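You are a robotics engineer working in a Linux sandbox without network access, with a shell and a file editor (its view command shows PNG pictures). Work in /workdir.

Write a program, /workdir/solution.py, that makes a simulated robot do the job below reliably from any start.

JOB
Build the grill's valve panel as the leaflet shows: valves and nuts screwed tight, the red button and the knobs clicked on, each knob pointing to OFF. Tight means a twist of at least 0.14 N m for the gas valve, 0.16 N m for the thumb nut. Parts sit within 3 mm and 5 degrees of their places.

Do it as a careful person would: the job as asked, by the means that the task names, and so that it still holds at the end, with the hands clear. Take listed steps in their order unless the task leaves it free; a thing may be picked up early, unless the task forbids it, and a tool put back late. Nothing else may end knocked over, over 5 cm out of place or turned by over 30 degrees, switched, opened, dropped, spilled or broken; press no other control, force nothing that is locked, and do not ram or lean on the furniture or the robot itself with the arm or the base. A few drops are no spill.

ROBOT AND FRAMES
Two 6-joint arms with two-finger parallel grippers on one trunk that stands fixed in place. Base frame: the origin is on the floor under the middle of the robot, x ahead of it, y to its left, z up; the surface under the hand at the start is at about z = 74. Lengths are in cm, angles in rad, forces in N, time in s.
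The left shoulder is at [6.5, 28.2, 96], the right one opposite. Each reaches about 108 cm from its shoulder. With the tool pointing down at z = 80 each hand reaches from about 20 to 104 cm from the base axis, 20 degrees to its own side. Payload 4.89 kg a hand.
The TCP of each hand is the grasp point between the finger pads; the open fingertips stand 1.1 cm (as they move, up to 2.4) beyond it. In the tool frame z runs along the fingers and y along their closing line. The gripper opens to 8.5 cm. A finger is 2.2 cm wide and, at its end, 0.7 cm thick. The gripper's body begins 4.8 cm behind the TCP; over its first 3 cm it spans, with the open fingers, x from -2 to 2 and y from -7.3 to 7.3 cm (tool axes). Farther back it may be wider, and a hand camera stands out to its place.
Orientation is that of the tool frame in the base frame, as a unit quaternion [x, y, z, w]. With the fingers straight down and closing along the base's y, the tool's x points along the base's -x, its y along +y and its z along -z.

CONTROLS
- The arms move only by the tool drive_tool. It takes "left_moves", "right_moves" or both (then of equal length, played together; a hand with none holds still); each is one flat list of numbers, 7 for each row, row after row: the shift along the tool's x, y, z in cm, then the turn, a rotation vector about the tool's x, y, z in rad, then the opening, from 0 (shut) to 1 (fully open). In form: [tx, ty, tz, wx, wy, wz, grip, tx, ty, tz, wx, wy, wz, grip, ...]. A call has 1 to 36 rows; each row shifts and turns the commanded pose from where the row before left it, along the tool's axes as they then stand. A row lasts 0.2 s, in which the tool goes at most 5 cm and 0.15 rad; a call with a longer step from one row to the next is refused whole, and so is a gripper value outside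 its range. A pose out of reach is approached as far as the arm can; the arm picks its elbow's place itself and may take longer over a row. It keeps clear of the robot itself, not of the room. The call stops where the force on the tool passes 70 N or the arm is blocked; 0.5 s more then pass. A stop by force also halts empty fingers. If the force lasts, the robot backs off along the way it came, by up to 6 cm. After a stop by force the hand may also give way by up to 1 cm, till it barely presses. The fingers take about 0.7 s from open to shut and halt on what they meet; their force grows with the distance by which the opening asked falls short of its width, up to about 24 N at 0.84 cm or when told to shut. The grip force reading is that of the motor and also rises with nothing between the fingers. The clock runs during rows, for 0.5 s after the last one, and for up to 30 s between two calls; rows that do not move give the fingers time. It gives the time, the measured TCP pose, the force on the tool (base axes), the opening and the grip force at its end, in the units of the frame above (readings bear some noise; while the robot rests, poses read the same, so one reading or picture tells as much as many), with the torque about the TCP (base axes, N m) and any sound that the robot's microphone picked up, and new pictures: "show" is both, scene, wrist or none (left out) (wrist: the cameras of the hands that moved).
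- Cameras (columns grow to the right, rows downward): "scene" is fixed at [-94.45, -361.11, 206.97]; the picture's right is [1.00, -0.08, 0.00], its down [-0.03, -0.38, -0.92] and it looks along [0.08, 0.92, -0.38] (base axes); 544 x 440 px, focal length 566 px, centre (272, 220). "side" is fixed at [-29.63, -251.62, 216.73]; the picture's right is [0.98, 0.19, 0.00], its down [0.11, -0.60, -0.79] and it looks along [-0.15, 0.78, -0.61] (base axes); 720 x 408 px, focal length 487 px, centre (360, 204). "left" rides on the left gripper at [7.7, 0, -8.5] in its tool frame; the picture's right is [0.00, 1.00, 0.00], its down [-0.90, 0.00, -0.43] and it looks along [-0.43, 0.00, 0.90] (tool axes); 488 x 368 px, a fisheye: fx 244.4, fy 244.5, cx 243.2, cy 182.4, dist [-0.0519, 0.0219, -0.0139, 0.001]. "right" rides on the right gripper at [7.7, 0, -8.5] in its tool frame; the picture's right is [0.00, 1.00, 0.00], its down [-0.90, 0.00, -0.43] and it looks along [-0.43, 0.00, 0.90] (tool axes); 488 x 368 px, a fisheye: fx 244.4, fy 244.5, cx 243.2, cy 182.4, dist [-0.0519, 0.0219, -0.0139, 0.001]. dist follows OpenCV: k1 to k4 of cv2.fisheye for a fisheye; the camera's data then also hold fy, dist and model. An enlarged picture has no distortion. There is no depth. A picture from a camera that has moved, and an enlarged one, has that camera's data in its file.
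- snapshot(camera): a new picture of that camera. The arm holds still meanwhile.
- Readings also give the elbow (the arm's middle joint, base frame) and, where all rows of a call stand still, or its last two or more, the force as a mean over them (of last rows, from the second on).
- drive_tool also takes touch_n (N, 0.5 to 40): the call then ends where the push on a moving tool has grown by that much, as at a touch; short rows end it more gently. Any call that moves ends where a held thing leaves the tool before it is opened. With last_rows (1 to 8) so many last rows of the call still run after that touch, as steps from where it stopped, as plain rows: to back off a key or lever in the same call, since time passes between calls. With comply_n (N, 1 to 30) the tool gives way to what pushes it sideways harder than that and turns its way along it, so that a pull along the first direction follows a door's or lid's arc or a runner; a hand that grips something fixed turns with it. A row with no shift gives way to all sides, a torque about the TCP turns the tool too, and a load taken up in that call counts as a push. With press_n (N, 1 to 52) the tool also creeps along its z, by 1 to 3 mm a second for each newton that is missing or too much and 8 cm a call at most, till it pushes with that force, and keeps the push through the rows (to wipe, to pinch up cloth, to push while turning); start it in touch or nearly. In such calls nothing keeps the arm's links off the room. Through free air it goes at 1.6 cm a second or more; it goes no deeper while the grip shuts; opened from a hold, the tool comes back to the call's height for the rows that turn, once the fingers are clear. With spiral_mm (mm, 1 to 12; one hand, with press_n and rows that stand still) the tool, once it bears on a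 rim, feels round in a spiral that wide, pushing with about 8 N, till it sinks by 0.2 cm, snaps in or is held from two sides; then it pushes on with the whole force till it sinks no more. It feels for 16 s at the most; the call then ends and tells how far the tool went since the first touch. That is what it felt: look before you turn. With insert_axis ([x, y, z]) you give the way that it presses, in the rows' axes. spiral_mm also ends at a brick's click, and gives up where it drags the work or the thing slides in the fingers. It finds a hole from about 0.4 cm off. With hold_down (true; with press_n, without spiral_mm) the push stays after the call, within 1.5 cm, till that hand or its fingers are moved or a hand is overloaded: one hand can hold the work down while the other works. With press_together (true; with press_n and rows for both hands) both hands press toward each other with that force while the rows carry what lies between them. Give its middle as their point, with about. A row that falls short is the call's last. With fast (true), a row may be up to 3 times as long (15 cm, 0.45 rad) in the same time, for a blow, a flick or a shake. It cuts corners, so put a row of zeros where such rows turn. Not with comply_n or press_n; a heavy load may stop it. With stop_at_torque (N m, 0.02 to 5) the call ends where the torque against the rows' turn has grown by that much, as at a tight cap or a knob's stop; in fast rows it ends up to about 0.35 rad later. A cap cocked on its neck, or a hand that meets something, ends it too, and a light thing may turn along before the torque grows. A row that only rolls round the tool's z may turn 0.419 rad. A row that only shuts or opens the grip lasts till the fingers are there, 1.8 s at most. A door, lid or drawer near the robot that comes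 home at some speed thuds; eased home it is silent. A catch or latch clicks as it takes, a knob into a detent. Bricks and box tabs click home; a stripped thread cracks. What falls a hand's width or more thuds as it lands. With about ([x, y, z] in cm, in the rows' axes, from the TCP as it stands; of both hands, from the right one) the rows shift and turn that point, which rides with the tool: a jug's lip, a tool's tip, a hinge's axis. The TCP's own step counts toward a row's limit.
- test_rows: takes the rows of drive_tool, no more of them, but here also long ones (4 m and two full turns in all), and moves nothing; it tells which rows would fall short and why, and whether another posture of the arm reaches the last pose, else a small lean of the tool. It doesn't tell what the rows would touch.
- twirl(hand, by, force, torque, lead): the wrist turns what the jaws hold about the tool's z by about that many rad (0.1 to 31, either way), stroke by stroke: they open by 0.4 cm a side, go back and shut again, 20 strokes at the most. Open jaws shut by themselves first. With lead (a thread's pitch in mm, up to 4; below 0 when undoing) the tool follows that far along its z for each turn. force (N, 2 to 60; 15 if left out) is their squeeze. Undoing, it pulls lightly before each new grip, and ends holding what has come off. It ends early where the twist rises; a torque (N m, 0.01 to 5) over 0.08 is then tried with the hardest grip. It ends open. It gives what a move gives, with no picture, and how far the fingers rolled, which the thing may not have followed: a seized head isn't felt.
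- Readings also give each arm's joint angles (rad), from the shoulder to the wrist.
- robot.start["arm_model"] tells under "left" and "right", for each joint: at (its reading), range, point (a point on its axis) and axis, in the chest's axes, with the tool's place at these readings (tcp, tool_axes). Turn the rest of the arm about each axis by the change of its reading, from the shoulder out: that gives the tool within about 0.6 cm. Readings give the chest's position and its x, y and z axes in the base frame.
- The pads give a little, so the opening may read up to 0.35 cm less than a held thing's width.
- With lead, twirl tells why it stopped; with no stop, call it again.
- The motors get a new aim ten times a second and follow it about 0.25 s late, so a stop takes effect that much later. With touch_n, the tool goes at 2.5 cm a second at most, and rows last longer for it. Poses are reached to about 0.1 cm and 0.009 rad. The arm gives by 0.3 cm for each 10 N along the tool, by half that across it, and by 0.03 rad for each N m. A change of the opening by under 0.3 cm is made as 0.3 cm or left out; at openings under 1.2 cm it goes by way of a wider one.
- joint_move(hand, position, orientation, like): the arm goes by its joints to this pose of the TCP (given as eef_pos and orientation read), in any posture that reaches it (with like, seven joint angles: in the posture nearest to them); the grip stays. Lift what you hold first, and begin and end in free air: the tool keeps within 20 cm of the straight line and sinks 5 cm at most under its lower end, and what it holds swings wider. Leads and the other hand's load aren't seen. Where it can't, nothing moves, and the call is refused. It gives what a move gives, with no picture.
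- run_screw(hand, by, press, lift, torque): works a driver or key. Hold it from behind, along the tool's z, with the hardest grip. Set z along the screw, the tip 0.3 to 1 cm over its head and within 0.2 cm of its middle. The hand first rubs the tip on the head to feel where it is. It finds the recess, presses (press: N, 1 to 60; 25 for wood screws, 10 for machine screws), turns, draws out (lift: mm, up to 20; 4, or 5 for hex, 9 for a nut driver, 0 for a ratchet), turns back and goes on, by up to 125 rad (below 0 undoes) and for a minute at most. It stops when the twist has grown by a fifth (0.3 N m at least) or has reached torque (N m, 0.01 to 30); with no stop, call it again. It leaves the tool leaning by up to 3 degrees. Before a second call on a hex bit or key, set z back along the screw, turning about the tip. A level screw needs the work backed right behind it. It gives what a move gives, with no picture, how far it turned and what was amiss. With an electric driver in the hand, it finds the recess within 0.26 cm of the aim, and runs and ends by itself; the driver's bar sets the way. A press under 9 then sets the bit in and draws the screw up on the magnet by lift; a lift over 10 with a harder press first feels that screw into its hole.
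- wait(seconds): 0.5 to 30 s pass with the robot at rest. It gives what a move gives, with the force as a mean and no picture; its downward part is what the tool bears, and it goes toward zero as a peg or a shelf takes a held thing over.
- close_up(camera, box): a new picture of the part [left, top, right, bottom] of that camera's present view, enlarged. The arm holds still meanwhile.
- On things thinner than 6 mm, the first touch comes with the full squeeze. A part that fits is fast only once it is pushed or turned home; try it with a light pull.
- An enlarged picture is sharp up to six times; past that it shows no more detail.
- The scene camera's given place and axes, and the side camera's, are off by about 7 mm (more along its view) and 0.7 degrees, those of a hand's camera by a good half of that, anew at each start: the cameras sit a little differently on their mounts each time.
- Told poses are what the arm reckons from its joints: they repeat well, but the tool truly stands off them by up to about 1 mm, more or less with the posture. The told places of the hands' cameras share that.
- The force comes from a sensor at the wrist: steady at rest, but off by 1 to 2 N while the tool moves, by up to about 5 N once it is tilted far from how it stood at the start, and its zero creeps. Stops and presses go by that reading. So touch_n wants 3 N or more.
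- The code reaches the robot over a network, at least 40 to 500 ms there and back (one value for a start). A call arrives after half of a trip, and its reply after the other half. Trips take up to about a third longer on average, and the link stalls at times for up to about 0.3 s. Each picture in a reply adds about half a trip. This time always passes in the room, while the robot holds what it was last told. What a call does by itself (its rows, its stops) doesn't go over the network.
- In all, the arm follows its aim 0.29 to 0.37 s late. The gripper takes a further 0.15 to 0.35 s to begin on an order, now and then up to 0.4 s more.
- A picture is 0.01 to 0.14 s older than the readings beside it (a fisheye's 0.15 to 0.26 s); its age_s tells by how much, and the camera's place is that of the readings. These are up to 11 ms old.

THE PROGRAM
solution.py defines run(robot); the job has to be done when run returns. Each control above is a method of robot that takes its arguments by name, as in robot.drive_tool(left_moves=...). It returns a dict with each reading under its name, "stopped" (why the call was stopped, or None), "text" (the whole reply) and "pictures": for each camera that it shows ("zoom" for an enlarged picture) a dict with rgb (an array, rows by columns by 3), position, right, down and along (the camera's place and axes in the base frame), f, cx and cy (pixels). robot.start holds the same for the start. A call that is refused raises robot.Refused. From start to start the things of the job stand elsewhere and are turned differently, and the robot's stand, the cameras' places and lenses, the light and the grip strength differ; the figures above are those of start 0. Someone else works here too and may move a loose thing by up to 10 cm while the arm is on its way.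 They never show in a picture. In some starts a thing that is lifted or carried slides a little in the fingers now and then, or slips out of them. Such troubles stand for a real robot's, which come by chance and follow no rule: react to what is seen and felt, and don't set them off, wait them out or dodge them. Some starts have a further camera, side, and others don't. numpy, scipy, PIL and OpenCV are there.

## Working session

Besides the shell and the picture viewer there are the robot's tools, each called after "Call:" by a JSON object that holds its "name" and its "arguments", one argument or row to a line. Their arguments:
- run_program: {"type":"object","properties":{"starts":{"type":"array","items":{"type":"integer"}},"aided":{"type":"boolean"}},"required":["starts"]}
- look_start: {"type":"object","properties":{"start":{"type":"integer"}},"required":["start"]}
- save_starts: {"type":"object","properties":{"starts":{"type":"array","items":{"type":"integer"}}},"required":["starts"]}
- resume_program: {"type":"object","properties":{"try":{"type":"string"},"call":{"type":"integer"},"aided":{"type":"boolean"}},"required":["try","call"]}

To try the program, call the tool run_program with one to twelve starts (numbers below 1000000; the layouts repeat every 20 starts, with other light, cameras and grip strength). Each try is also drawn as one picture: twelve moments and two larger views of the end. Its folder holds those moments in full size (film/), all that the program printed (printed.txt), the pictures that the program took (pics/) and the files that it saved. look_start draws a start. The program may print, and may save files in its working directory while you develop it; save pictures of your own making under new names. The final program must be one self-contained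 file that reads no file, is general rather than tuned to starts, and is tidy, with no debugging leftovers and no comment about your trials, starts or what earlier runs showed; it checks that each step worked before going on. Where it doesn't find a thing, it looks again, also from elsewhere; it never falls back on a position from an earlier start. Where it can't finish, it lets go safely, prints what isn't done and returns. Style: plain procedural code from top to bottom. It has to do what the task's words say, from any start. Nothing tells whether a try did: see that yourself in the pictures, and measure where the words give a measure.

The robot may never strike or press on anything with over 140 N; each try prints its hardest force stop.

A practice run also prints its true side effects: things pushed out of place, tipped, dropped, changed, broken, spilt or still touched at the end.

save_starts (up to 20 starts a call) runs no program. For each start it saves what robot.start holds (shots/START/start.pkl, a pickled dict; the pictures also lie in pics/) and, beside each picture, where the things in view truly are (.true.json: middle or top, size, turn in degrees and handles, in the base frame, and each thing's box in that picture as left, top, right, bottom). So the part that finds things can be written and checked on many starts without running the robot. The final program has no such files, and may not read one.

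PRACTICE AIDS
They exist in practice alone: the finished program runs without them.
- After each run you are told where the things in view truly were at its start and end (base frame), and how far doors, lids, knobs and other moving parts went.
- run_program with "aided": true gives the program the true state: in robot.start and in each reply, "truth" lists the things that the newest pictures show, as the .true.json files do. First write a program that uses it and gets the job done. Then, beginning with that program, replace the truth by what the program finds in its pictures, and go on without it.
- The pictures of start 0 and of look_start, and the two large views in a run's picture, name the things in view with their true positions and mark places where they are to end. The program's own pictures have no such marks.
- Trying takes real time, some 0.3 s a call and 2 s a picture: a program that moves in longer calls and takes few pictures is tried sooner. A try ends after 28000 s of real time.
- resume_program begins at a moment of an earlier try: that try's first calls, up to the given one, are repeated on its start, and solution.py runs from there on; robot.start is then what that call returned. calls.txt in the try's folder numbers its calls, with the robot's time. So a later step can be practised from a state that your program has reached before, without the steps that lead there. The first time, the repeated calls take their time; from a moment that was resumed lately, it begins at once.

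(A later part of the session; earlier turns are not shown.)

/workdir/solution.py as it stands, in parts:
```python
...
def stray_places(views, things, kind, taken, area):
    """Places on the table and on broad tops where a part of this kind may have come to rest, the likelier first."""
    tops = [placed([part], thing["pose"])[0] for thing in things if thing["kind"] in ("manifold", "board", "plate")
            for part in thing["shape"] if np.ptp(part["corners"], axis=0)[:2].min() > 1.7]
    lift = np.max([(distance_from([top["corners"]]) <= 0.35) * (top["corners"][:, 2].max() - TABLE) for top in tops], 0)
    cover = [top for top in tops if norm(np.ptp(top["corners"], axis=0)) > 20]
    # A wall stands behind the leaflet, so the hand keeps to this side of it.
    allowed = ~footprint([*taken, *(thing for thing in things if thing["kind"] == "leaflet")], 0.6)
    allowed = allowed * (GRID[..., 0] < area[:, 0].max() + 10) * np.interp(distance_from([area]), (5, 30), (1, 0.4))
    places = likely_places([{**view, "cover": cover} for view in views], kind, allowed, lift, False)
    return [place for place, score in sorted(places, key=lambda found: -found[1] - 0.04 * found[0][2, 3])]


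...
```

```bash
cd /workdir && sed -n 800,1180p solution.py
```

```text
def drawn_back(tool, rise):
    """The tool pose, drawn back along the fingers till it is that much higher."""
    return shifted(tool, rise * tool[:3, 2] / tool[2, 2])


def roomiest(arm, room, tools, openings):
    """Of the tool poses within reach, the one that leaves the opened hand most room, and that room."""
    gaps = np.array([min(AMPLE, *(clearance(room, drawn_back(tool, rise), balls) for rise in (0, 2, 4, 6)))
                     for tool, balls in zip(tools, map(hand_balls, openings))])
    for k in np.argsort([0.1 * norm(turn_of(tool @ DOWN)) for tool in tools] - gaps):
        if reaches(arm, tools[k]) and reaches(arm, drawn_back(tools[k], 8)):
            return tools[k], gaps[k]
    return None, -np.inf


def at_height(pose, height):
    return shifted(pose, (0, 0, height - pose[2, 3]))


def raised(pose, height):
    return at_height(pose, max(height, pose[2, 3]))


def way_up(arm):
    """Tool poses that lift the hand clear of all on the table; at the edge of its reach it goes in or out as well."""
    poses, inward = [arm["aim"]], unit((arm["base"] - arm["aim"][:3, 3]) * (1, 1, 0))
    for height in np.arange(HIGH, arm["aim"][2, 3] + 0.5, -3.9)[::-1]:
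        steps = [shifted(at_height(poses[-1], height), shift * inward) for shift in (0, 2, -2, 4, -4)]
        poses.append(next((pose for pose in steps if reaches(arm, pose)), steps[0]))
    return poses[1:] or poses


def park(arm, swing=0.0):
    """Rest the hand at its own side, with the arm swung back by that much."""
    rest = pointing_down((47, 17 * arm["outward"], HIGH - arm["base"][2]))
    turns = np.linspace(arm["swing"], swing, 2 + int(abs(swing - arm["swing"]) / 0.3))
    spots = [upright(arm["base"], turn * arm["outward"]) @ rest for turn in turns]
    if norm(offset(arm["tool"], spots[-1])) > 1:
        move(arm, *way_up(arm), *spots)
        arm["swing"] = swing


def call_on(bench, arm, goal):
    """Clear the way for this arm: the other one parks, and swings back if the goal is near its shoulder."""
    other = next(other for other in bench["arms"] if other is not arm)
    park(other, 1.75 if norm(goal[:2, 3] - other["base"][:2]) < 52 else other["swing"])
    if arm["swing"]:
        park(arm)


def touching_height(pose, balls):
    """The tool's height at which the hand meets the table."""
    return TABLE - np.min(balls[:, :3] @ pose[2, :3] - balls[:, 3])


def clear_height(room, pose, balls, gap):
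    """The height from which upward the hand is clear of everything, and that gap over the table."""
    floor = touching_height(pose, balls) + gap
    for height in np.arange(floor, HIGH, 1.5)[::-1]:
        if clearance(room, at_height(pose, height), balls) < 2:
            return height + 1.5
    return floor


def cleared(bench, tool):
    """The tool pose, raised as far as the hand needs to be clear of everything."""
    return raised(tool, clear_height(obstacles(bench), tool, hand_balls(FULL_WIDTH), 0))


def travel(bench, arm, goal):
    """Go to the goal over whatever is in the way; a load is carried low, so that it cannot fall far."""
    call_on(bench, arm, goal)
    room, balls = obstacles(bench, arm["load"]), hand_balls(max(arm["width"], arm["opening"]))
    poses = [arm["aim"], *line(arm, arm["aim"], goal, 4)]
    heights = np.array([pose[2, 3] for pose in poses])
    if arm["load"]:
        balls = np.vstack([balls, np.pad(carry(arm["hold"], filled(arm["load"]["shape"])[::7]), ((0, 0), (0, 1)))])
        heights[1:-1] = TABLE
    heights = np.maximum(heights, [clear_height(room, pose, balls, 3 if arm["load"] else 6.5) for pose in poses])
    apart = np.abs(np.arange(len(poses)) - np.arange(len(poses))[:, None])
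    heights = np.max(heights - 2.5 * np.maximum(apart - 1, 0), 1)
    move(arm, *[at_height(pose, height) for pose, height in zip(poses, heights)], goal, rest=2)


# ---------------------------------------------------------------------------
# Looking at the table and at single things
# ---------------------------------------------------------------------------

GOOD_MATCH = 0.55
LEVEL = (0.5, 0.5, 0.1, 0, 0, 0.1)
ANY_WAY = (0.3, 0.3, 0.2, 0.05, 0.05, 0.1)
LOOSELY = (0.5, 0.5, 0.2, 0.2, 0.2, 0.2)


def first(bench, kind):
    return next((thing for thing in bench["things"] if thing["kind"] == kind), None)


def manifold_solids(bench):
    return placed(bench["assembly"], first(bench, "manifold")["pose"])


def is_tipped(thing):
    return tilt_of(thing["pose"]) > 0.2


def is_overturned(thing):
    return tilt_of(thing["pose"]) > 2.4


def take_stock(bench):
    """Note what lies where in the pictures of the last survey."""
    assembly, todo = bench["assembly"], bench["todo"]
    if bench["on_pin"]:
        (kind, x), todo = todo[0], todo[1:]
        assembly = assembly + placed(SHAPES[kind], frame((x, 0, SEATS[kind][1])))
    things = find_things(bench["views"], assembly, [kind for kind, _ in todo])
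    loads = [arm["load"] for arm in bench["arms"] if arm["load"]]
    bench["things"], bench["clutter"] = loads + things, clutter_of(bench["views"], things)
    if not first(bench, "manifold"):
        bench["on_pin"] = None
        raise Trouble("the manifold is not to be seen")
    first(bench, "manifold")["shape"] = bench["assembly"]
    if bench["area"] is None:
        lying = [thing for thing in things if thing["kind"] != "leaflet"]
        bench["area"] = np.vstack([corners_of(thing["shape"], thing["pose"]) for thing in lying])


def survey(bench):
    """Photograph the table from above with both hands, from other places each time."""
    count = bench["surveys"]
    ahead, aside = min(count, 1) * np.array([4 * np.cos(2.4 * count), 5 * np.sin(2.4 * count)])
    bench["views"], bench["surveys"] = [], count + 1
    for arm in bench["arms"]:
        for x, y, yaw in ((63, 36, 1.3), (63, 10, 1.3), (41, 10, 0), (41, 36, 0)):
            spot = pointing_down((x + ahead, (y + aside) * arm["outward"], HIGH), -(count % 2) * yaw * arm["outward"])
            call_on(bench, arm, spot)
            move(arm, *way_up(arm), spot, rest=2)
            bench["views"].append(snapshot(arm))
    take_stock(bench)


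def examine(bench, kind, place):
    """The part at this place, however it rests, from pictures of three sides; None if it is not there."""
    tools = [cleared(bench, pointing_down(place[:3, 3] + (0, 0, 9), yaw)) for yaw in (-1.3, 0, 1.3)]
    shape, views = SHAPES[kind], []
    arm = max(bench["arms"], key=lambda arm: (sum(reaches(arm, tool) for tool in tools), arm["outward"] * place[1, 3]))
    for tool in tools:
        if reaches(arm, tool):
            travel(bench, arm, tool)
            views.append(close_up(arm, corners_of(shape, place), 2.5))
    if not views:
        return None
    cover, found = manifold_solids(bench), []
    for slack in (0.7, 0.25):
        for tilt in TILTS[kind]:
            freedom = LOOSELY if 0 < tilt < 1.2 else (0.5, 0.5, 0.2, 0, 0, 0.25)
            pose, match = best_fit(views, shape, resting_poses(kind, place, tilt), freedom, slack, cover)
            afloat = abs(corners_of(shape, pose)[:, 2].min() - place[2, 3])
            found.append((match - 0.2 * min(afloat, 0.6) - (0.08 if 0 < tilt < 1.2 else 0), match, pose))
        _, match, pose = max(found, key=lambda entry: entry[0])
        place = upright((*middle_of(shape, pose)[:2], place[2, 3]))
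    return {"kind": kind, "shape": shape, "pose": pose} if match > GOOD_MATCH - 0.05 else None


def find_strays(bench, kind):
    """After a mishap, look closely for the loose parts of this kind, wherever and however they have come to rest."""
    manifold, steps = first(bench, "manifold"), [step for step in STEPS if step[0] == kind]
    seats = [manifold["pose"] @ frame((x, 0, 0)) for step, x in steps if (step, x) not in bench["todo"]]
    known = [{"shape": SHAPES[kind], "pose": seat} for seat in seats]
    for place in stray_places(bench["views"], bench["things"], kind, known, bench["area"]):
        if len(known) < len(steps) and all(norm((place - thing["pose"])[:2, 3]) > 1.5 for thing in known):
            thing = examine(bench, kind, place)
            if thing and all(norm((thing["pose"] - other["pose"])[:2, 3]) > 1 for other in known):
                known.append(thing)
    bench["things"] = [thing for thing in bench["things"] if thing["kind"] != kind] + known[len(seats):]
    bench["clutter"] = clutter_of(bench["views"], bench["things"])


def half_views(arm, pose, top):
    """Enlarged pictures of the two halves of the plate or the manifold."""
    return [close_up(arm, carry(pose, [(x, y, top) for x in (0, end) for y in (-2.9, 2.9)])) for end in (-15, 15)]


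def calibrate(bench, arm):
    """Find how the camera sits on the hand, from views of the plate with the hand turned and tilted."""
    plate, pairs = first(bench, "plate"), []
    if plate is None:
        raise Trouble("the plate is not to be seen")
    side = np.copysign(1.5, plate["pose"][1, 3])
    for yaw, lean in ((-side, 0), (0, 0), (side, 0), (side, -0.5)):
        travel(bench, arm, upright(plate["pose"][:3, 3], yaw) @ frame(turn=(0, lean, 0)) @ pointing_down((0, 0, 14)))
        pairs.append(half_views(arm, plate["pose"], 1.7))
    arm["mount"][:] = 0
    pose = fit(sum(pairs, []), PLATE, plate["pose"], (1, 1, 0.15, 0, 0, 0.1), 0.7,
               mount_freedom=(0.4, 0.4, 0.4, 0.01, 0.01, 0.01))[0]
    for pair in pairs:
        own_pose, match = fit(pair, PLATE, pose, LEVEL, 0.15)
        if match < GOOD_MATCH or norm(offset(pose, own_pose)) > 0.25:
            arm["mount"][:] = 0
            raise Trouble("the pictures of the plate disagree")
    plate["pose"], arm["calibrated"] = pose, True


def pointer_found(view, pose):
    """The knob's pose, turned so that its pointer lies on the bright mark."""
    yaws = np.arange(0, 2 * np.pi, 0.04)
    marks = [carry(pose @ upright((0, 0, 0), yaw), [(0, y, 2.38) for y in (0.5, 0.7, 0.9, 1.1)]) for yaw in yaws]
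    brightness = sample(view["tone"], project(view, np.array(marks))).sum((1, 2))
    smooth = sum(np.roll(brightness, k) for k in range(-4, 5))
    return pose @ upright((0, 0, 0), yaws[smooth.argmax()])


def measure(arm, thing, freedom=LEVEL, cover=()):
    """Correct a thing's pose from enlarged pictures."""
    kind, shape, pose = thing["kind"], thing["shape"], thing["pose"]
    views = half_views(arm, pose, 1.7) if kind == "plate" else [close_up(arm, corners_of(shape, pose), 1.5)]
    poses = resting_poses(kind, pose) if kind == "plate" else [pose]
    pose, match = best_fit(views, shape, poses, freedom, 0.5, cover)
    if kind == "knob" and not is_tipped(thing):
        thing["shape"] = KNOB + POINTER
        pose, match = fit(views, thing["shape"], pointer_found(views[0], pose), freedom, 0.08, cover)
    if match < GOOD_MATCH:
        raise Trouble(f"the {kind} is not where it should be")
    thing["pose"] = pose


def measure_manifold(bench, arm, pivot, cover=()):
    """Correct the pose of the manifold, which may have turned about a place along it; gives whether it was found."""
    manifold, about = first(bench, "manifold"), frame((pivot, 0, 0))
    poses = [manifold["pose"] @ about @ upright((0, 0, 0), turn) @ inverse(about) for turn in np.arange(-3, 2) * 0.045]
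    pose, match = best_fit(half_views(arm, manifold["pose"], 6.5), manifold["shape"], poses, LEVEL, 0.35, cover)
    if match > GOOD_MATCH + 0.05:
        manifold["pose"] = pose
    return match > GOOD_MATCH + 0.05


# ---------------------------------------------------------------------------
# Taking things up and setting them down
# ---------------------------------------------------------------------------

# An upright part: the width between the fingers, and the height of their tips on the part.
GRIPS = {"washer": (2.28, -0.2), "valve": (2.57, 0.7), "plate": (5.8, 0.3),
         "nut": (2.38, 0.3), "knob": (2.98, 0.7), "button": (1.89, 0.25)}
# A tipped part: the width between the fingers, where along its axis they aim, and how far below that they end.
TIPPED_GRIPS = {"washer": (2.28, 0.19, 1.0), "valve": (2.97, 1.55, 1.0), "nut": (2.38, 1.4, 1.0),
                "knob": (2.98, 1.85, 1.0), "button": (1.89, 1.3, 1.0)}
OVERTURNED_GRIPS = {"nut": (2.38, 0, 1.3), "knob": (3.6, 0.28, 1.1), "button": (1.89, 0.9, 0.65)}
LEEWAY = 0.7
# Ways to get hold of a part in a corner: the hand's lean, how much higher the fingers end, how far they stand aside.
PLAIN = [(0, 0, 0)]
ASIDE = [*PLAIN, (0, 0, -0.6), (0, 0, 0.6)]
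MAKESHIFT = [*ASIDE, *((lean, 0, 0) for lean in (-0.57, -0.3, 0.3, 0.57)), *((0, 0.45, x) for _, _, x in ASIDE)]


def grip_sizes(thing):
    sizes = OVERTURNED_GRIPS if is_overturned(thing) else TIPPED_GRIPS if is_tipped(thing) else GRIPS
    return sizes.get(thing["kind"], GRIPS[thing["kind"]])


def length_of(thing):
    return corners_of(thing["shape"], np.eye(4))[:, 2].max()


def lowest(thing):
    return corners_of(thing["shape"], thing["pose"])[:, 2].min()


def grip_width(thing, tool):
    """The part's width between the fingers, which close across it or on its two ends."""
    return length_of(thing) if abs(tool[:3, 1] @ thing["pose"][:3, 2]) > 0.9 else grip_sizes(thing)[0]


def aimed_at(point, floor, yaws, ways, width):
    """Tool poses that aim at the point and have the lowest corners of the fingertips at the floor."""
    tools = []
    for lean, rise, aside in ways:
        depth = (point[2] - floor - rise - 1.1 * abs(np.sin(lean))) / np.cos(lean)
        tool = frame((aside, 0, 0), (0, lean, 0)) @ pointing_down((0, 0, finger_tip(width) - depth))
        tools += [upright(point, yaw) @ tool for yaw in yaws]
    return tools


def upright_grips(thing, makeshift=False):
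    """Tool poses, in the part's frame, that hold it upright; makeshift ones only serve to get it out of a corner."""
    kind, (width, tips) = thing["kind"], GRIPS[thing["kind"]]
    if abs(lowest(thing) - TABLE - PEG_HEIGHT) > 0.3:
        tips = max(tips, -0.08)
    yaws = {"plate": [0, np.pi], "valve": np.pi / 6 + np.arange(6) * np.pi / 3}.get(kind, np.arange(24) * np.pi / 12)
    ways = PLAIN if not makeshift else ASIDE if kind == "washer" else MAKESHIFT
    return aimed_at((0, 0, tips + 1.2), tips, yaws, ways, width)


def tipped_grips(thing, makeshift=False):
    """Tool poses, in the part's frame, with which a tipped part can be turned toward upright, or makeshift ones."""
    pose, (width, along, depth) = thing["pose"], grip_sizes(thing)
    point, yaw = carry(pose, (0, 0, along)), np.arctan2(*-pose[1::-1, 2])
    turns = np.arange(12) * np.pi / 6 if is_overturned(thing) else np.array([0, np.pi] if makeshift else [0])
    floor = max(lowest(thing) + 0.12, point[2] - depth)
    # The hand begins with its camera low, and ends with it high when it has turned the part.
    ways = MAKESHIFT if makeshift else [(-min(0.57, tilt_of(pose) / 2), 0, 0)]
    tools = aimed_at(point, floor, yaw + turns, ways, width)
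    if makeshift and abs(pose[2, 2]) < 0.2 and thing["kind"] != "washer":
        length = length_of(thing)
        tools += aimed_at(carry(pose, (0, 0, length / 2)), floor, yaw + turns + np.pi / 2, MAKESHIFT, length)
    return [inverse(pose) @ tool for tool in tools]


def plan_hold(bench, thing, grips, places=None, arms=None):
    """The arm and the tool pose with the most room to take the thing, and that room; it has to reach a place too."""
    room, plans = obstacles(bench, thing), []
    spots = [thing["pose"], *(places or [])[:1]]
    for arm in arms or bench["arms"]:
        tools = [thing["pose"] @ grip for grip in grips
                 if places is None or any(reaches(arm, place @ grip) for place in places)]
        tool, gap = roomiest(arm, room, tools, [grip_width(thing, tool) + LEEWAY for tool in tools])
        stretch = max(norm(spot[:2, 3] - arm["base"][:2]) for spot in spots)
        plans.append((gap - 0.01 * stretch, arm, tool, gap))
    return max(plans, key=lambda plan: plan[0])[1:]


def grasp(bench, thing, grips, places=None):
    """Look closely at the thing and grip it; gives the arm that holds it."""
    kind = thing["kind"]
    arm, tool, _ = plan_hold(bench, thing, grips, places)
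    if tool is None:
        raise Trouble(f"the {kind} is out of reach")
    grip, arm["opening"] = inverse(thing["pose"]) @ tool, min(grip_width(thing, tool) + 3, FULL_WIDTH)
    travel(bench, arm, cleared(bench, drawn_back(tool, 10 if kind == "plate" else 6.5)))
    measure(arm, thing, ANY_WAY if kind == "plate" and bench["failures"] else LEVEL, manifold_solids(bench))
    arm, tool, gap = plan_hold(bench, thing, grips, places, [arm])
    if tool is None:
        tool = thing["pose"] @ grip
    width = grip_width(thing, tool)
    arm["opening"] = width + LEEWAY + np.clip(gap, 0, LEEWAY)
    settle(arm, drawn_back(tool, (arm["aim"] - tool)[2, 3]))
    if feel(arm, tool, 6, 0.5) > 0.25:
        arm["barred"].append(tool)
        raise Trouble(f"the fingers met something on their way to the {kind}")
    set_fingers(arm, 0)
    if abs(arm["width"] - width) > 0.45:
        raise Trouble(f"the fingers did not get the {kind}")
    arm["load"], arm["last_load"], arm["hold"] = thing, thing, inverse(arm["tool"]) @ thing["pose"]
    thing["resting"] = grounded(thing["shape"], thing["pose"])
    return arm


def take(bench, thing, grips, places=None):
    """Grip the thing and lift it; gives the arm that holds it."""
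    arm = grasp(bench, thing, grips, places)
    move(arm, drawn_back(arm["aim"], 3), pace=1.5)
    return arm


def let_go(arm, rise=4.0):
    """Open the fingers and draw them up, and note where the load was left."""
    thing, arm["load"] = arm["load"], None
    thing["pose"] = arm["tool"] @ arm["hold"]
    set_fingers(arm, arm["width"] + 1.1)
    move(arm, shifted(arm["aim"], (0, 0, rise)), pace=2, rest=2)


def measure_hold(arm, view):
    """Correct how the load sits in the hand; gives whether the view shows it."""
    thing, before = arm["load"], arm["tool"] @ arm["hold"]
    pose, match = fit([view], thing["shape"], before, ANY_WAY, 0.25)
    if match < GOOD_MATCH + 0.1:
        slides = [arm["tool"] @ frame((x, 0, z)) @ arm["hold"] @ frame(turn=inverse(arm["hold"])[:3, 1] * tip)
                  for x in (-0.5, 0, 0.5) for z in (0, 0.6) for tip in (-0.2, 0, 0.2)]
        pose, match = best_fit([view], thing["shape"], slides, ANY_WAY, 0.25)
    if match < GOOD_MATCH:
        return False
    if tilt_of(inverse(before) @ pose) < {"plate": 0, "washer": 0.1}.get(thing["kind"], 0.05):
        before[:3, 3] = pose[:3, 3]
        pose = fit([view], thing["shape"], before, LEVEL, 0.1)[0]
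    arm["hold"] = inverse(arm["tool"]) @ pose
    return True


def load_view(arm):
```

```bash
cd /workdir && sed -n 1180,1512p solution.py
```

```text
def load_view(arm):
    """An enlarged picture of what the hand holds."""
    if holds(arm, "plate"):
        return close_up(arm, carry(arm["tool"], [(x, y, 0.5) for x in (-7, 9) for y in (-3, 3)]))
    return close_up(arm, corners_of(arm["load"]["shape"], arm["tool"] @ arm["hold"]))


def setting_pose(arm, place):
    """The tool pose that has the load at the place, or just over it where the fingers would meet the table first."""
    tool = place @ inverse(arm["hold"])
    return raised(tool, touching_height(tool, hand_balls(arm["width"])))


def poses_about(tool):
    """Poses that the hand may need on its way to this one, or if things turn out a little off."""
    changes = (0, 0, -0.5, 0, 0, 0.15), (-1.5, 0, -0.5, 0, 0, -0.15), (0, 0, 10, 0, 0, 0)
    return [*(nudged(tool, change) for change in changes), drawn_back(tool, 3)]


def free_place(bench, arm, resting, next_grip):
    """A pose for the load on the bare table, near the hand, with room for the present grip and the next; or None."""
    thing, balls = arm["load"], hand_balls(arm["width"] + 1.7)
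    room, body = obstacles(bench, thing), np.pad(filled(thing["shape"])[::5], ((0, 0), (0, 1)))
    spots = GRID[::8, ::8][distance_from([bench["area"]])[::8, ::8] == 0]
    for spot in sorted(spots, key=lambda spot: norm(spot - arm["tool"][:3, 3])):
        places = [upright(spot, yaw) @ resting for yaw in np.arange(12) * np.pi / 6]
        for place in sorted(places, key=lambda place: norm(offset(arm["tool"] @ arm["hold"], place)[3:])):
            tools = [setting_pose(arm, place), place @ next_grip]
            if (clearance(room, place, body) > (1 if holds(arm, "plate") else 3.5)
                    and all(clearance(room, tool, balls) > AMPLE for tool in tools)
                    and all(reaches(arm, pose) for tool in tools for pose in poses_about(tool))):
                return place
    return None


def set_down(bench, arm, resting, next_grip):
    """Put the load on a free place of the table, resting in the given way; if there is none, put it back."""
    thing, free = arm["load"], free_place(bench, arm, resting, next_grip)
    place = thing["pose"] if free is None else free
    travel(bench, arm, shifted(setting_pose(arm, place), (0, 0, 2)))
    seen = measure_hold(arm, load_view(arm))
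    tool = setting_pose(arm, place)
    move(arm, shifted(tool, (0, 0, 0.8 if seen else 2)), pace=1.5)
    feel(arm, shifted(tool, (0, 0, -0.5)), 3, 0.2)
    let_go(arm, 6)
    thing["pose"][2, 3] = place[2, 3]
    if free is None:
        raise Trouble(f"there is no room to set the {thing['kind']} down")


def make_room(bench, thing, wanted, grips, least, places=None):
    """If the wanted grips leave the hand less room than that, carry the thing into the open with any of the grips."""
    if plan_hold(bench, thing, wanted, places)[2] < min(least, plan_hold(bench, thing, grips)[2] - 0.2):
        arm = take(bench, thing, grips)
        set_down(bench, arm, thing["resting"], wanted[0])


def turn_up(bench, thing):
    """Lay an overturned part on its side, or set a tipped one on its underside."""
    make_room(bench, thing, tipped_grips(thing), tipped_grips(thing, True), 0.8)
    arm = take(bench, thing, tipped_grips(thing))
    if is_overturned(thing):
        turn = arm["tool"][:3, 1] * (np.pi - TILTS[thing["kind"]][-2])
        lying = grounded(thing["shape"], frame(turn=turn) @ thing["pose"])
        set_down(bench, arm, lying, tipped_grips({**thing, "pose": lying})[0])
    else:
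        set_down(bench, arm, np.eye(4), upright_grips(thing)[0])


# ---------------------------------------------------------------------------
# Mounting the parts
# ---------------------------------------------------------------------------

# The leaflet's steps: each part and its place along the manifold.
STEPS = [*(("washer", x) for x in STUDS), *(("valve", x) for x in STUDS), ("plate", 0),
         *(("nut", x) for x in POSTS), *(("knob", x) for x in STUDS), ("button", IGNITER)]
# How far above home a part may come to rest when it has found its pin.
ENTERED = {"washer": 0.55, "valve": 1.0, "plate": 0.35, "nut": 0.9, "knob": 0.6, "button": 0.6}
# The pitch of the thread (mm) and the twist that it is tightened to (N m).
THREADS = {"valve": (1.5, 0.2), "nut": (1.0, 0.22)}
# How often a step is tried.
ATTEMPTS = 10


def seats_for(bench, kind, x):
    """The poses that the part may have once it is home."""
    yaws = [0] if kind in ("plate", "knob") else np.arange(12) * np.pi / 6
    return [first(bench, "manifold")["pose"] @ upright((x, 0, SEATS[kind][1]), yaw) for yaw in yaws]


def fetch(bench, kind, x):
    """Take a part of this kind from above; gives the arm that holds it."""
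    things = [thing for thing in bench["things"] if thing["kind"] == kind]
    if not things:
        raise Trouble(f"no {kind} is to be seen")
    thing, seats = things[bench["failures"] // 2 % len(things)], seats_for(bench, kind, x)
    for needed in (is_overturned, is_tipped):
        if needed(thing):
            turn_up(bench, thing)
    make_room(bench, thing, upright_grips(thing), upright_grips(thing, True), 0.25, seats)
    return take(bench, thing, upright_grips(thing), seats)


def pin_length(kind):
    """How far above home the part is when it meets the pins."""
    return 1.8 if kind == "plate" else corners_of(SEATS[kind][0], np.eye(4))[:, 2].max() - SEATS[kind][1]


def sight_pin(bench, arm, x):
    """From just beside its place, picture the load and its pin; gives the seat, or None if the pin is not there."""
    thing, manifold = arm["load"], first(bench, "manifold")
    kind, tip = thing["kind"], SEATS[thing["kind"]][0]
    tools = [seat @ inverse(arm["hold"]) for seat in seats_for(bench, kind, x)]
    tool = roomiest(arm, obstacles(bench, thing), tools, [arm["width"] + 1.1] * len(tools))[0]
    if tool is None:
        raise Trouble(f"the {kind}'s place is out of reach")
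    travel(bench, arm, tool @ frame((-1.2, 0, -pin_length(kind) - 2)))
    both = [corners_of(thing["shape"], arm["tool"] @ arm["hold"]), corners_of(tip, manifold["pose"] @ frame((x, 0, 0)))]
    view = close_up(arm, np.vstack(both), 2)
    check_hold(arm, view)
    cover = placed(thing["shape"], arm["tool"] @ arm["hold"])
    pose, match = fit([view], manifold["shape"], manifold["pose"], (0.5, 0.5, 0.1, 0, 0, 0.005), 0.35, cover)
    guesses = [pose @ frame((x + along, across, 0)) for along in (0, -0.15, 0.15) for across in (0, -0.15, 0.15)]
    base, tip_match = best_fit([view], tip, guesses, (0.1, 0.1, 0, 0, 0, 0), 0.08, cover)
    if tip_match < GOOD_MATCH or match < GOOD_MATCH - 0.2:
        return None
    manifold["pose"] = pose
    return upright(carry(base, (0, 0, SEATS[kind][1])), yaw_of(pose if kind == "knob" else arm["tool"] @ arm["hold"]))


def sight_manifold(bench, arm):
    """From beside the manifold, picture it and the plate; gives the seat, or None if the manifold is not there."""
    seat = seats_for(bench, "plate", 0)[0]
    toward_robot = -np.sign(seat[0, 1]) * seat[:3, 1]
    travel(bench, arm, shifted(seat @ inverse(arm["hold"]), 9 * toward_robot + (0, 0, 5)))
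    check_hold(arm, load_view(arm))
    if not measure_manifold(bench, arm, 0, placed(PLATE, arm["tool"] @ arm["hold"])):
        return None
    seat = seats_for(bench, "plate", 0)[0]
    move(arm, shifted(seat @ inverse(arm["hold"]), (0, 0, 5)))
    return seat


def check_hold(arm, view):
    kind = arm["load"]["kind"]
    if not measure_hold(arm, view):
        raise Trouble(f"the {kind} is not to be seen between the fingers")
    if tilt_of(DOWN @ arm["hold"]) > 0.1 or (kind in THREADS and abs(arm["hold"][0, 3]) > 0.2):
        raise Trouble(f"the {kind} has shifted in the fingers")


def bring_to_pin(bench, kind, x):
    """Fetch a part and hold it just over its pin; gives the arm, and the tool pose that has the part home."""
    arm = fetch(bench, kind, x)
    for _ in range(2):
        seat = sight_manifold(bench, arm) if kind == "plate" else sight_pin(bench, arm, x)
        if seat is not None:
            home = seat @ inverse(arm["hold"])
            settle(arm, shifted(home, (0, 0, pin_length(kind) + 0.4)))
            return arm, home
        survey(bench)
    raise Trouble("the manifold is not where it should be")


def grasp_on_pin(bench, kind, x):
    """Grip the part that was left on its pin; gives the arm, and the tool pose that has the part home."""
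    thing, bench["on_pin"] = bench["on_pin"], None
    seat, (_, width, height) = seats_for(bench, kind, x)[0], PATCHES[kind]
    colour = top_view(bench["views"], kind, SEATS[kind][1] + height)
    if colour[norm((GRID - seat[:3, 3])[..., :2]) < width / 2].mean() < 0.15:
        raise Trouble(f"the {kind} is not on its pin")
    thing["pose"] = upright(seat[:3, 3], yaw_of(seat if kind == "plate" else thing["pose"]))
    arm = grasp(bench, thing, upright_grips(thing))
    home = upright((*thing["pose"][:2, 3], seat[2, 3]), yaw_of(thing["pose"]))
    return arm, home @ inverse(arm["hold"])


def lower_onto_pin(bench, arm, home):
    """Lower the load by feel and press lightly; if it stays on top of the pin, feel round for the hole."""
    bench["on_pin"], kind = arm["load"], arm["load"]["kind"]
    feel(arm, shifted(home, (0, 0, -0.4)), 3.5, 0.12)
    press(arm, 7)
    if (arm["tool"] - home)[2, 3] > ENTERED[kind]:
        press(arm, 7, spiral_mm=3)
    if (arm["tool"] - home)[2, 3] > ENTERED[kind]:
        bench["on_pin"] = None
        raise Trouble(f"the {kind} did not go onto its pin")


def screw_tight(arm):
    lead, torque = THREADS[arm["load"]["kind"]]
    press(arm, 8)
    for _ in range(5):
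        reply = note(arm, arm["robot"].twirl(hand=arm["side"], by=31, force=15, torque=torque, lead=lead))
        arm["aim"], arm["opening"] = arm["tool"], arm["width"]
        if reply["stopped"]:
            break
    if "torque asked" not in (reply["stopped"] or ""):
        raise Trouble(f"the {arm['load']['kind']} did not tighten")


def turn_to_off(bench, pose):
    return wrap(yaw_of(first(bench, "manifold")["pose"]) - yaw_of(pose))


def point_to_off(bench, arm):
    """See where the knob points, now that it is on its stem, and turn it to OFF."""
    for _ in range(3):
        check_hold(arm, load_view(arm))
        pose = arm["tool"] @ arm["hold"]
        if abs(turn_to_off(bench, pose)) < 0.025:
            return
        move(arm, nudged(pose, (0, 0, 0, 0, 0, turn_to_off(bench, pose))) @ inverse(arm["hold"]), rest=2)
    raise Trouble("the knob does not point to OFF")


def click_on(arm, thing):
    """Push harder and harder, till the part is heard to click."""
    for force in (12, 26, 34, 42):
        if not thing.get("clicked"):
            press(arm, force)
    move(arm, arm["tool"])
    if not thing.get("clicked"):
        raise Trouble(f"the {thing['kind']} did not click")


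def push_from_above(bench, arm, knob):
    """Click the knob on with the shut fingertips; between the fingers it could slide and turn under the push."""
    measure(arm, knob, ANY_WAY)
    if abs(turn_to_off(bench, knob["pose"])) > 0.045:
        raise Trouble("the knob does not point to OFF")
    above, width = arm["aim"], arm["opening"]
    top = pointing_down(knob["pose"][:3, 3] + (0, 0, length_of(knob) + finger_tip(0)), yaw_of(above @ DOWN))
    set_fingers(arm, 0)
    settle(arm, shifted(top, (0, 0, 0.5)))
    feel(arm, shifted(top, (0, 0, -0.4)), 3.5, 0.12)
    click_on(arm, knob)
    move(arm, above, pace=2)
    set_fingers(arm, width)


def check_home(bench, arm, thing, x):
    """See that the part sits in its place, and count it as one with the manifold."""
    kind, manifold = thing["kind"], first(bench, "manifold")
    measure(arm, thing, ANY_WAY)
    measure_manifold(bench, arm, x, placed(thing["shape"], thing["pose"]))
    miss = inverse(seats_for(bench, kind, x)[0]) @ thing["pose"]
    turned = abs(yaw_of(miss)) if kind in ("plate", "knob") else 0
    if norm(miss[:2, 3]) > 0.4 or abs(miss[2, 3]) > 0.3 or max(tilt_of(miss), turned) > np.radians(5):
        raise Trouble(f"the {kind} does not sit in its place")
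    seat = upright((x, 0, SEATS[kind][1]), yaw_of(miss))
    bench["assembly"] = manifold["shape"] = manifold["shape"] + placed(thing["shape"], seat)
    bench["things"], bench["on_pin"] = [other for other in bench["things"] if other is not thing], None


def mount(bench, kind, x):
    """Do one step of the leaflet, or finish it if its part was left on the pin."""
    arm, home = grasp_on_pin(bench, kind, x) if bench["on_pin"] else bring_to_pin(bench, kind, x)
    thing = arm["load"]
    lower_onto_pin(bench, arm, home)
    if kind in THREADS:
        screw_tight(arm)
    elif kind == "button":
        click_on(arm, thing)
    elif kind == "knob" and not thing.get("clicked"):
        point_to_off(bench, arm)
        press(arm, 10)
    let_go(arm, 6 if kind == "plate" else 4)
    if kind == "knob" and not thing.get("clicked"):
        push_from_above(bench, arm, thing)
    check_home(bench, arm, thing, x)


def free_hand(bench, arm):
    """Put down what the hand still holds, and lift it."""
    arm["aim"], thing = arm["tool"], arm["load"]
    if thing and thing is bench["on_pin"]:
        let_go(arm)
    elif thing:
        move(arm, shifted(arm["aim"], (0, 0, 3)), pace=1.5)
        measure_hold(arm, load_view(arm))
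        resting = np.eye(4) if tilt_of(DOWN @ arm["hold"]) < 1.2 else thing["resting"]
        set_down(bench, arm, resting, inverse(arm["hold"]))
    elif arm["opening"] == 0:
        set_fingers(arm, arm["width"] + 1.1)
    move(arm, *way_up(arm))
    arm["opening"] = FULL_WIDTH


def next_step(bench):
    """Do the next step of the leaflet; at the start and after a failure, look over the table first."""
    kind, x = bench["todo"][0]
    if bench["failures"]:
        for arm in bench["arms"]:
            free_hand(bench, arm)
    if bench["failures"] or not bench["surveys"]:
        survey(bench)
    uncalibrated = [arm for arm in bench["arms"][::-1] if not arm["calibrated"]]
    for arm in uncalibrated:
        calibrate(bench, arm)
    if uncalibrated:
        take_stock(bench)
    if bench["failures"] and kind != "plate" and not bench["on_pin"]:
        find_strays(bench, kind)
    mount(bench, kind, x)
    bench["todo"], bench["failures"] = bench["todo"][1:], 0


def new_bench(robot):
    """All that is known of the arms, the table and the work."""
    return {"arms": [new_arm(robot, side) for side in ("left", "right")], "todo": list(STEPS), "assembly": MANIFOLD,
            "things": [], "area": None, "surveys": 0, "on_pin": None, "failures": 0}


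def run(robot):
    bench = new_bench(robot)
    while bench["todo"] and bench["failures"] < ATTEMPTS:
        try:
            next_step(bench)
        except (Trouble, robot.Refused) as trouble:
            print(f"Trying again: {trouble}.")
            bench["failures"] += 1
    for arm in bench["arms"]:
        try:
            free_hand(bench, arm)
            park(arm, arm["swing"])
        except (Trouble, robot.Refused) as trouble:
            print(f"Could not clear the {arm['side']} hand: {trouble}.")
    if bench["todo"]:
        print("Not done:", ", ".join(kind for kind, _ in bench["todo"]))
    else:
        print("The panel is built.")
```

```bash
cd /workdir && grep -n "for place, score in sorted(places" src/*.py && sed -i 's/return \[place for place, score in sorted(places, key=lambda found: -found\[1\] - 0.04/return [place for place, _ in sorted(places, key=lambda found: -found[1] - 0.04/' src/*.py && cat src/*.py > solution.py && python -c "import solution" && grep -n "for place, _ in sorted" solution.py && cp -r src /tmp/src_038 && md5sum solution.py
```

```text
src/f_find.py:161:    return [place for place, score in sorted(places, key=lambda found: -found[1] - 0.04 * found[0][2, 3])]
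559:    return [place for place, _ in sorted(places, key=lambda found: -found[1] - 0.04 * found[0][2, 3])]
f73ef468d6204cd5a8d65f85a3486f27  solution.py
```

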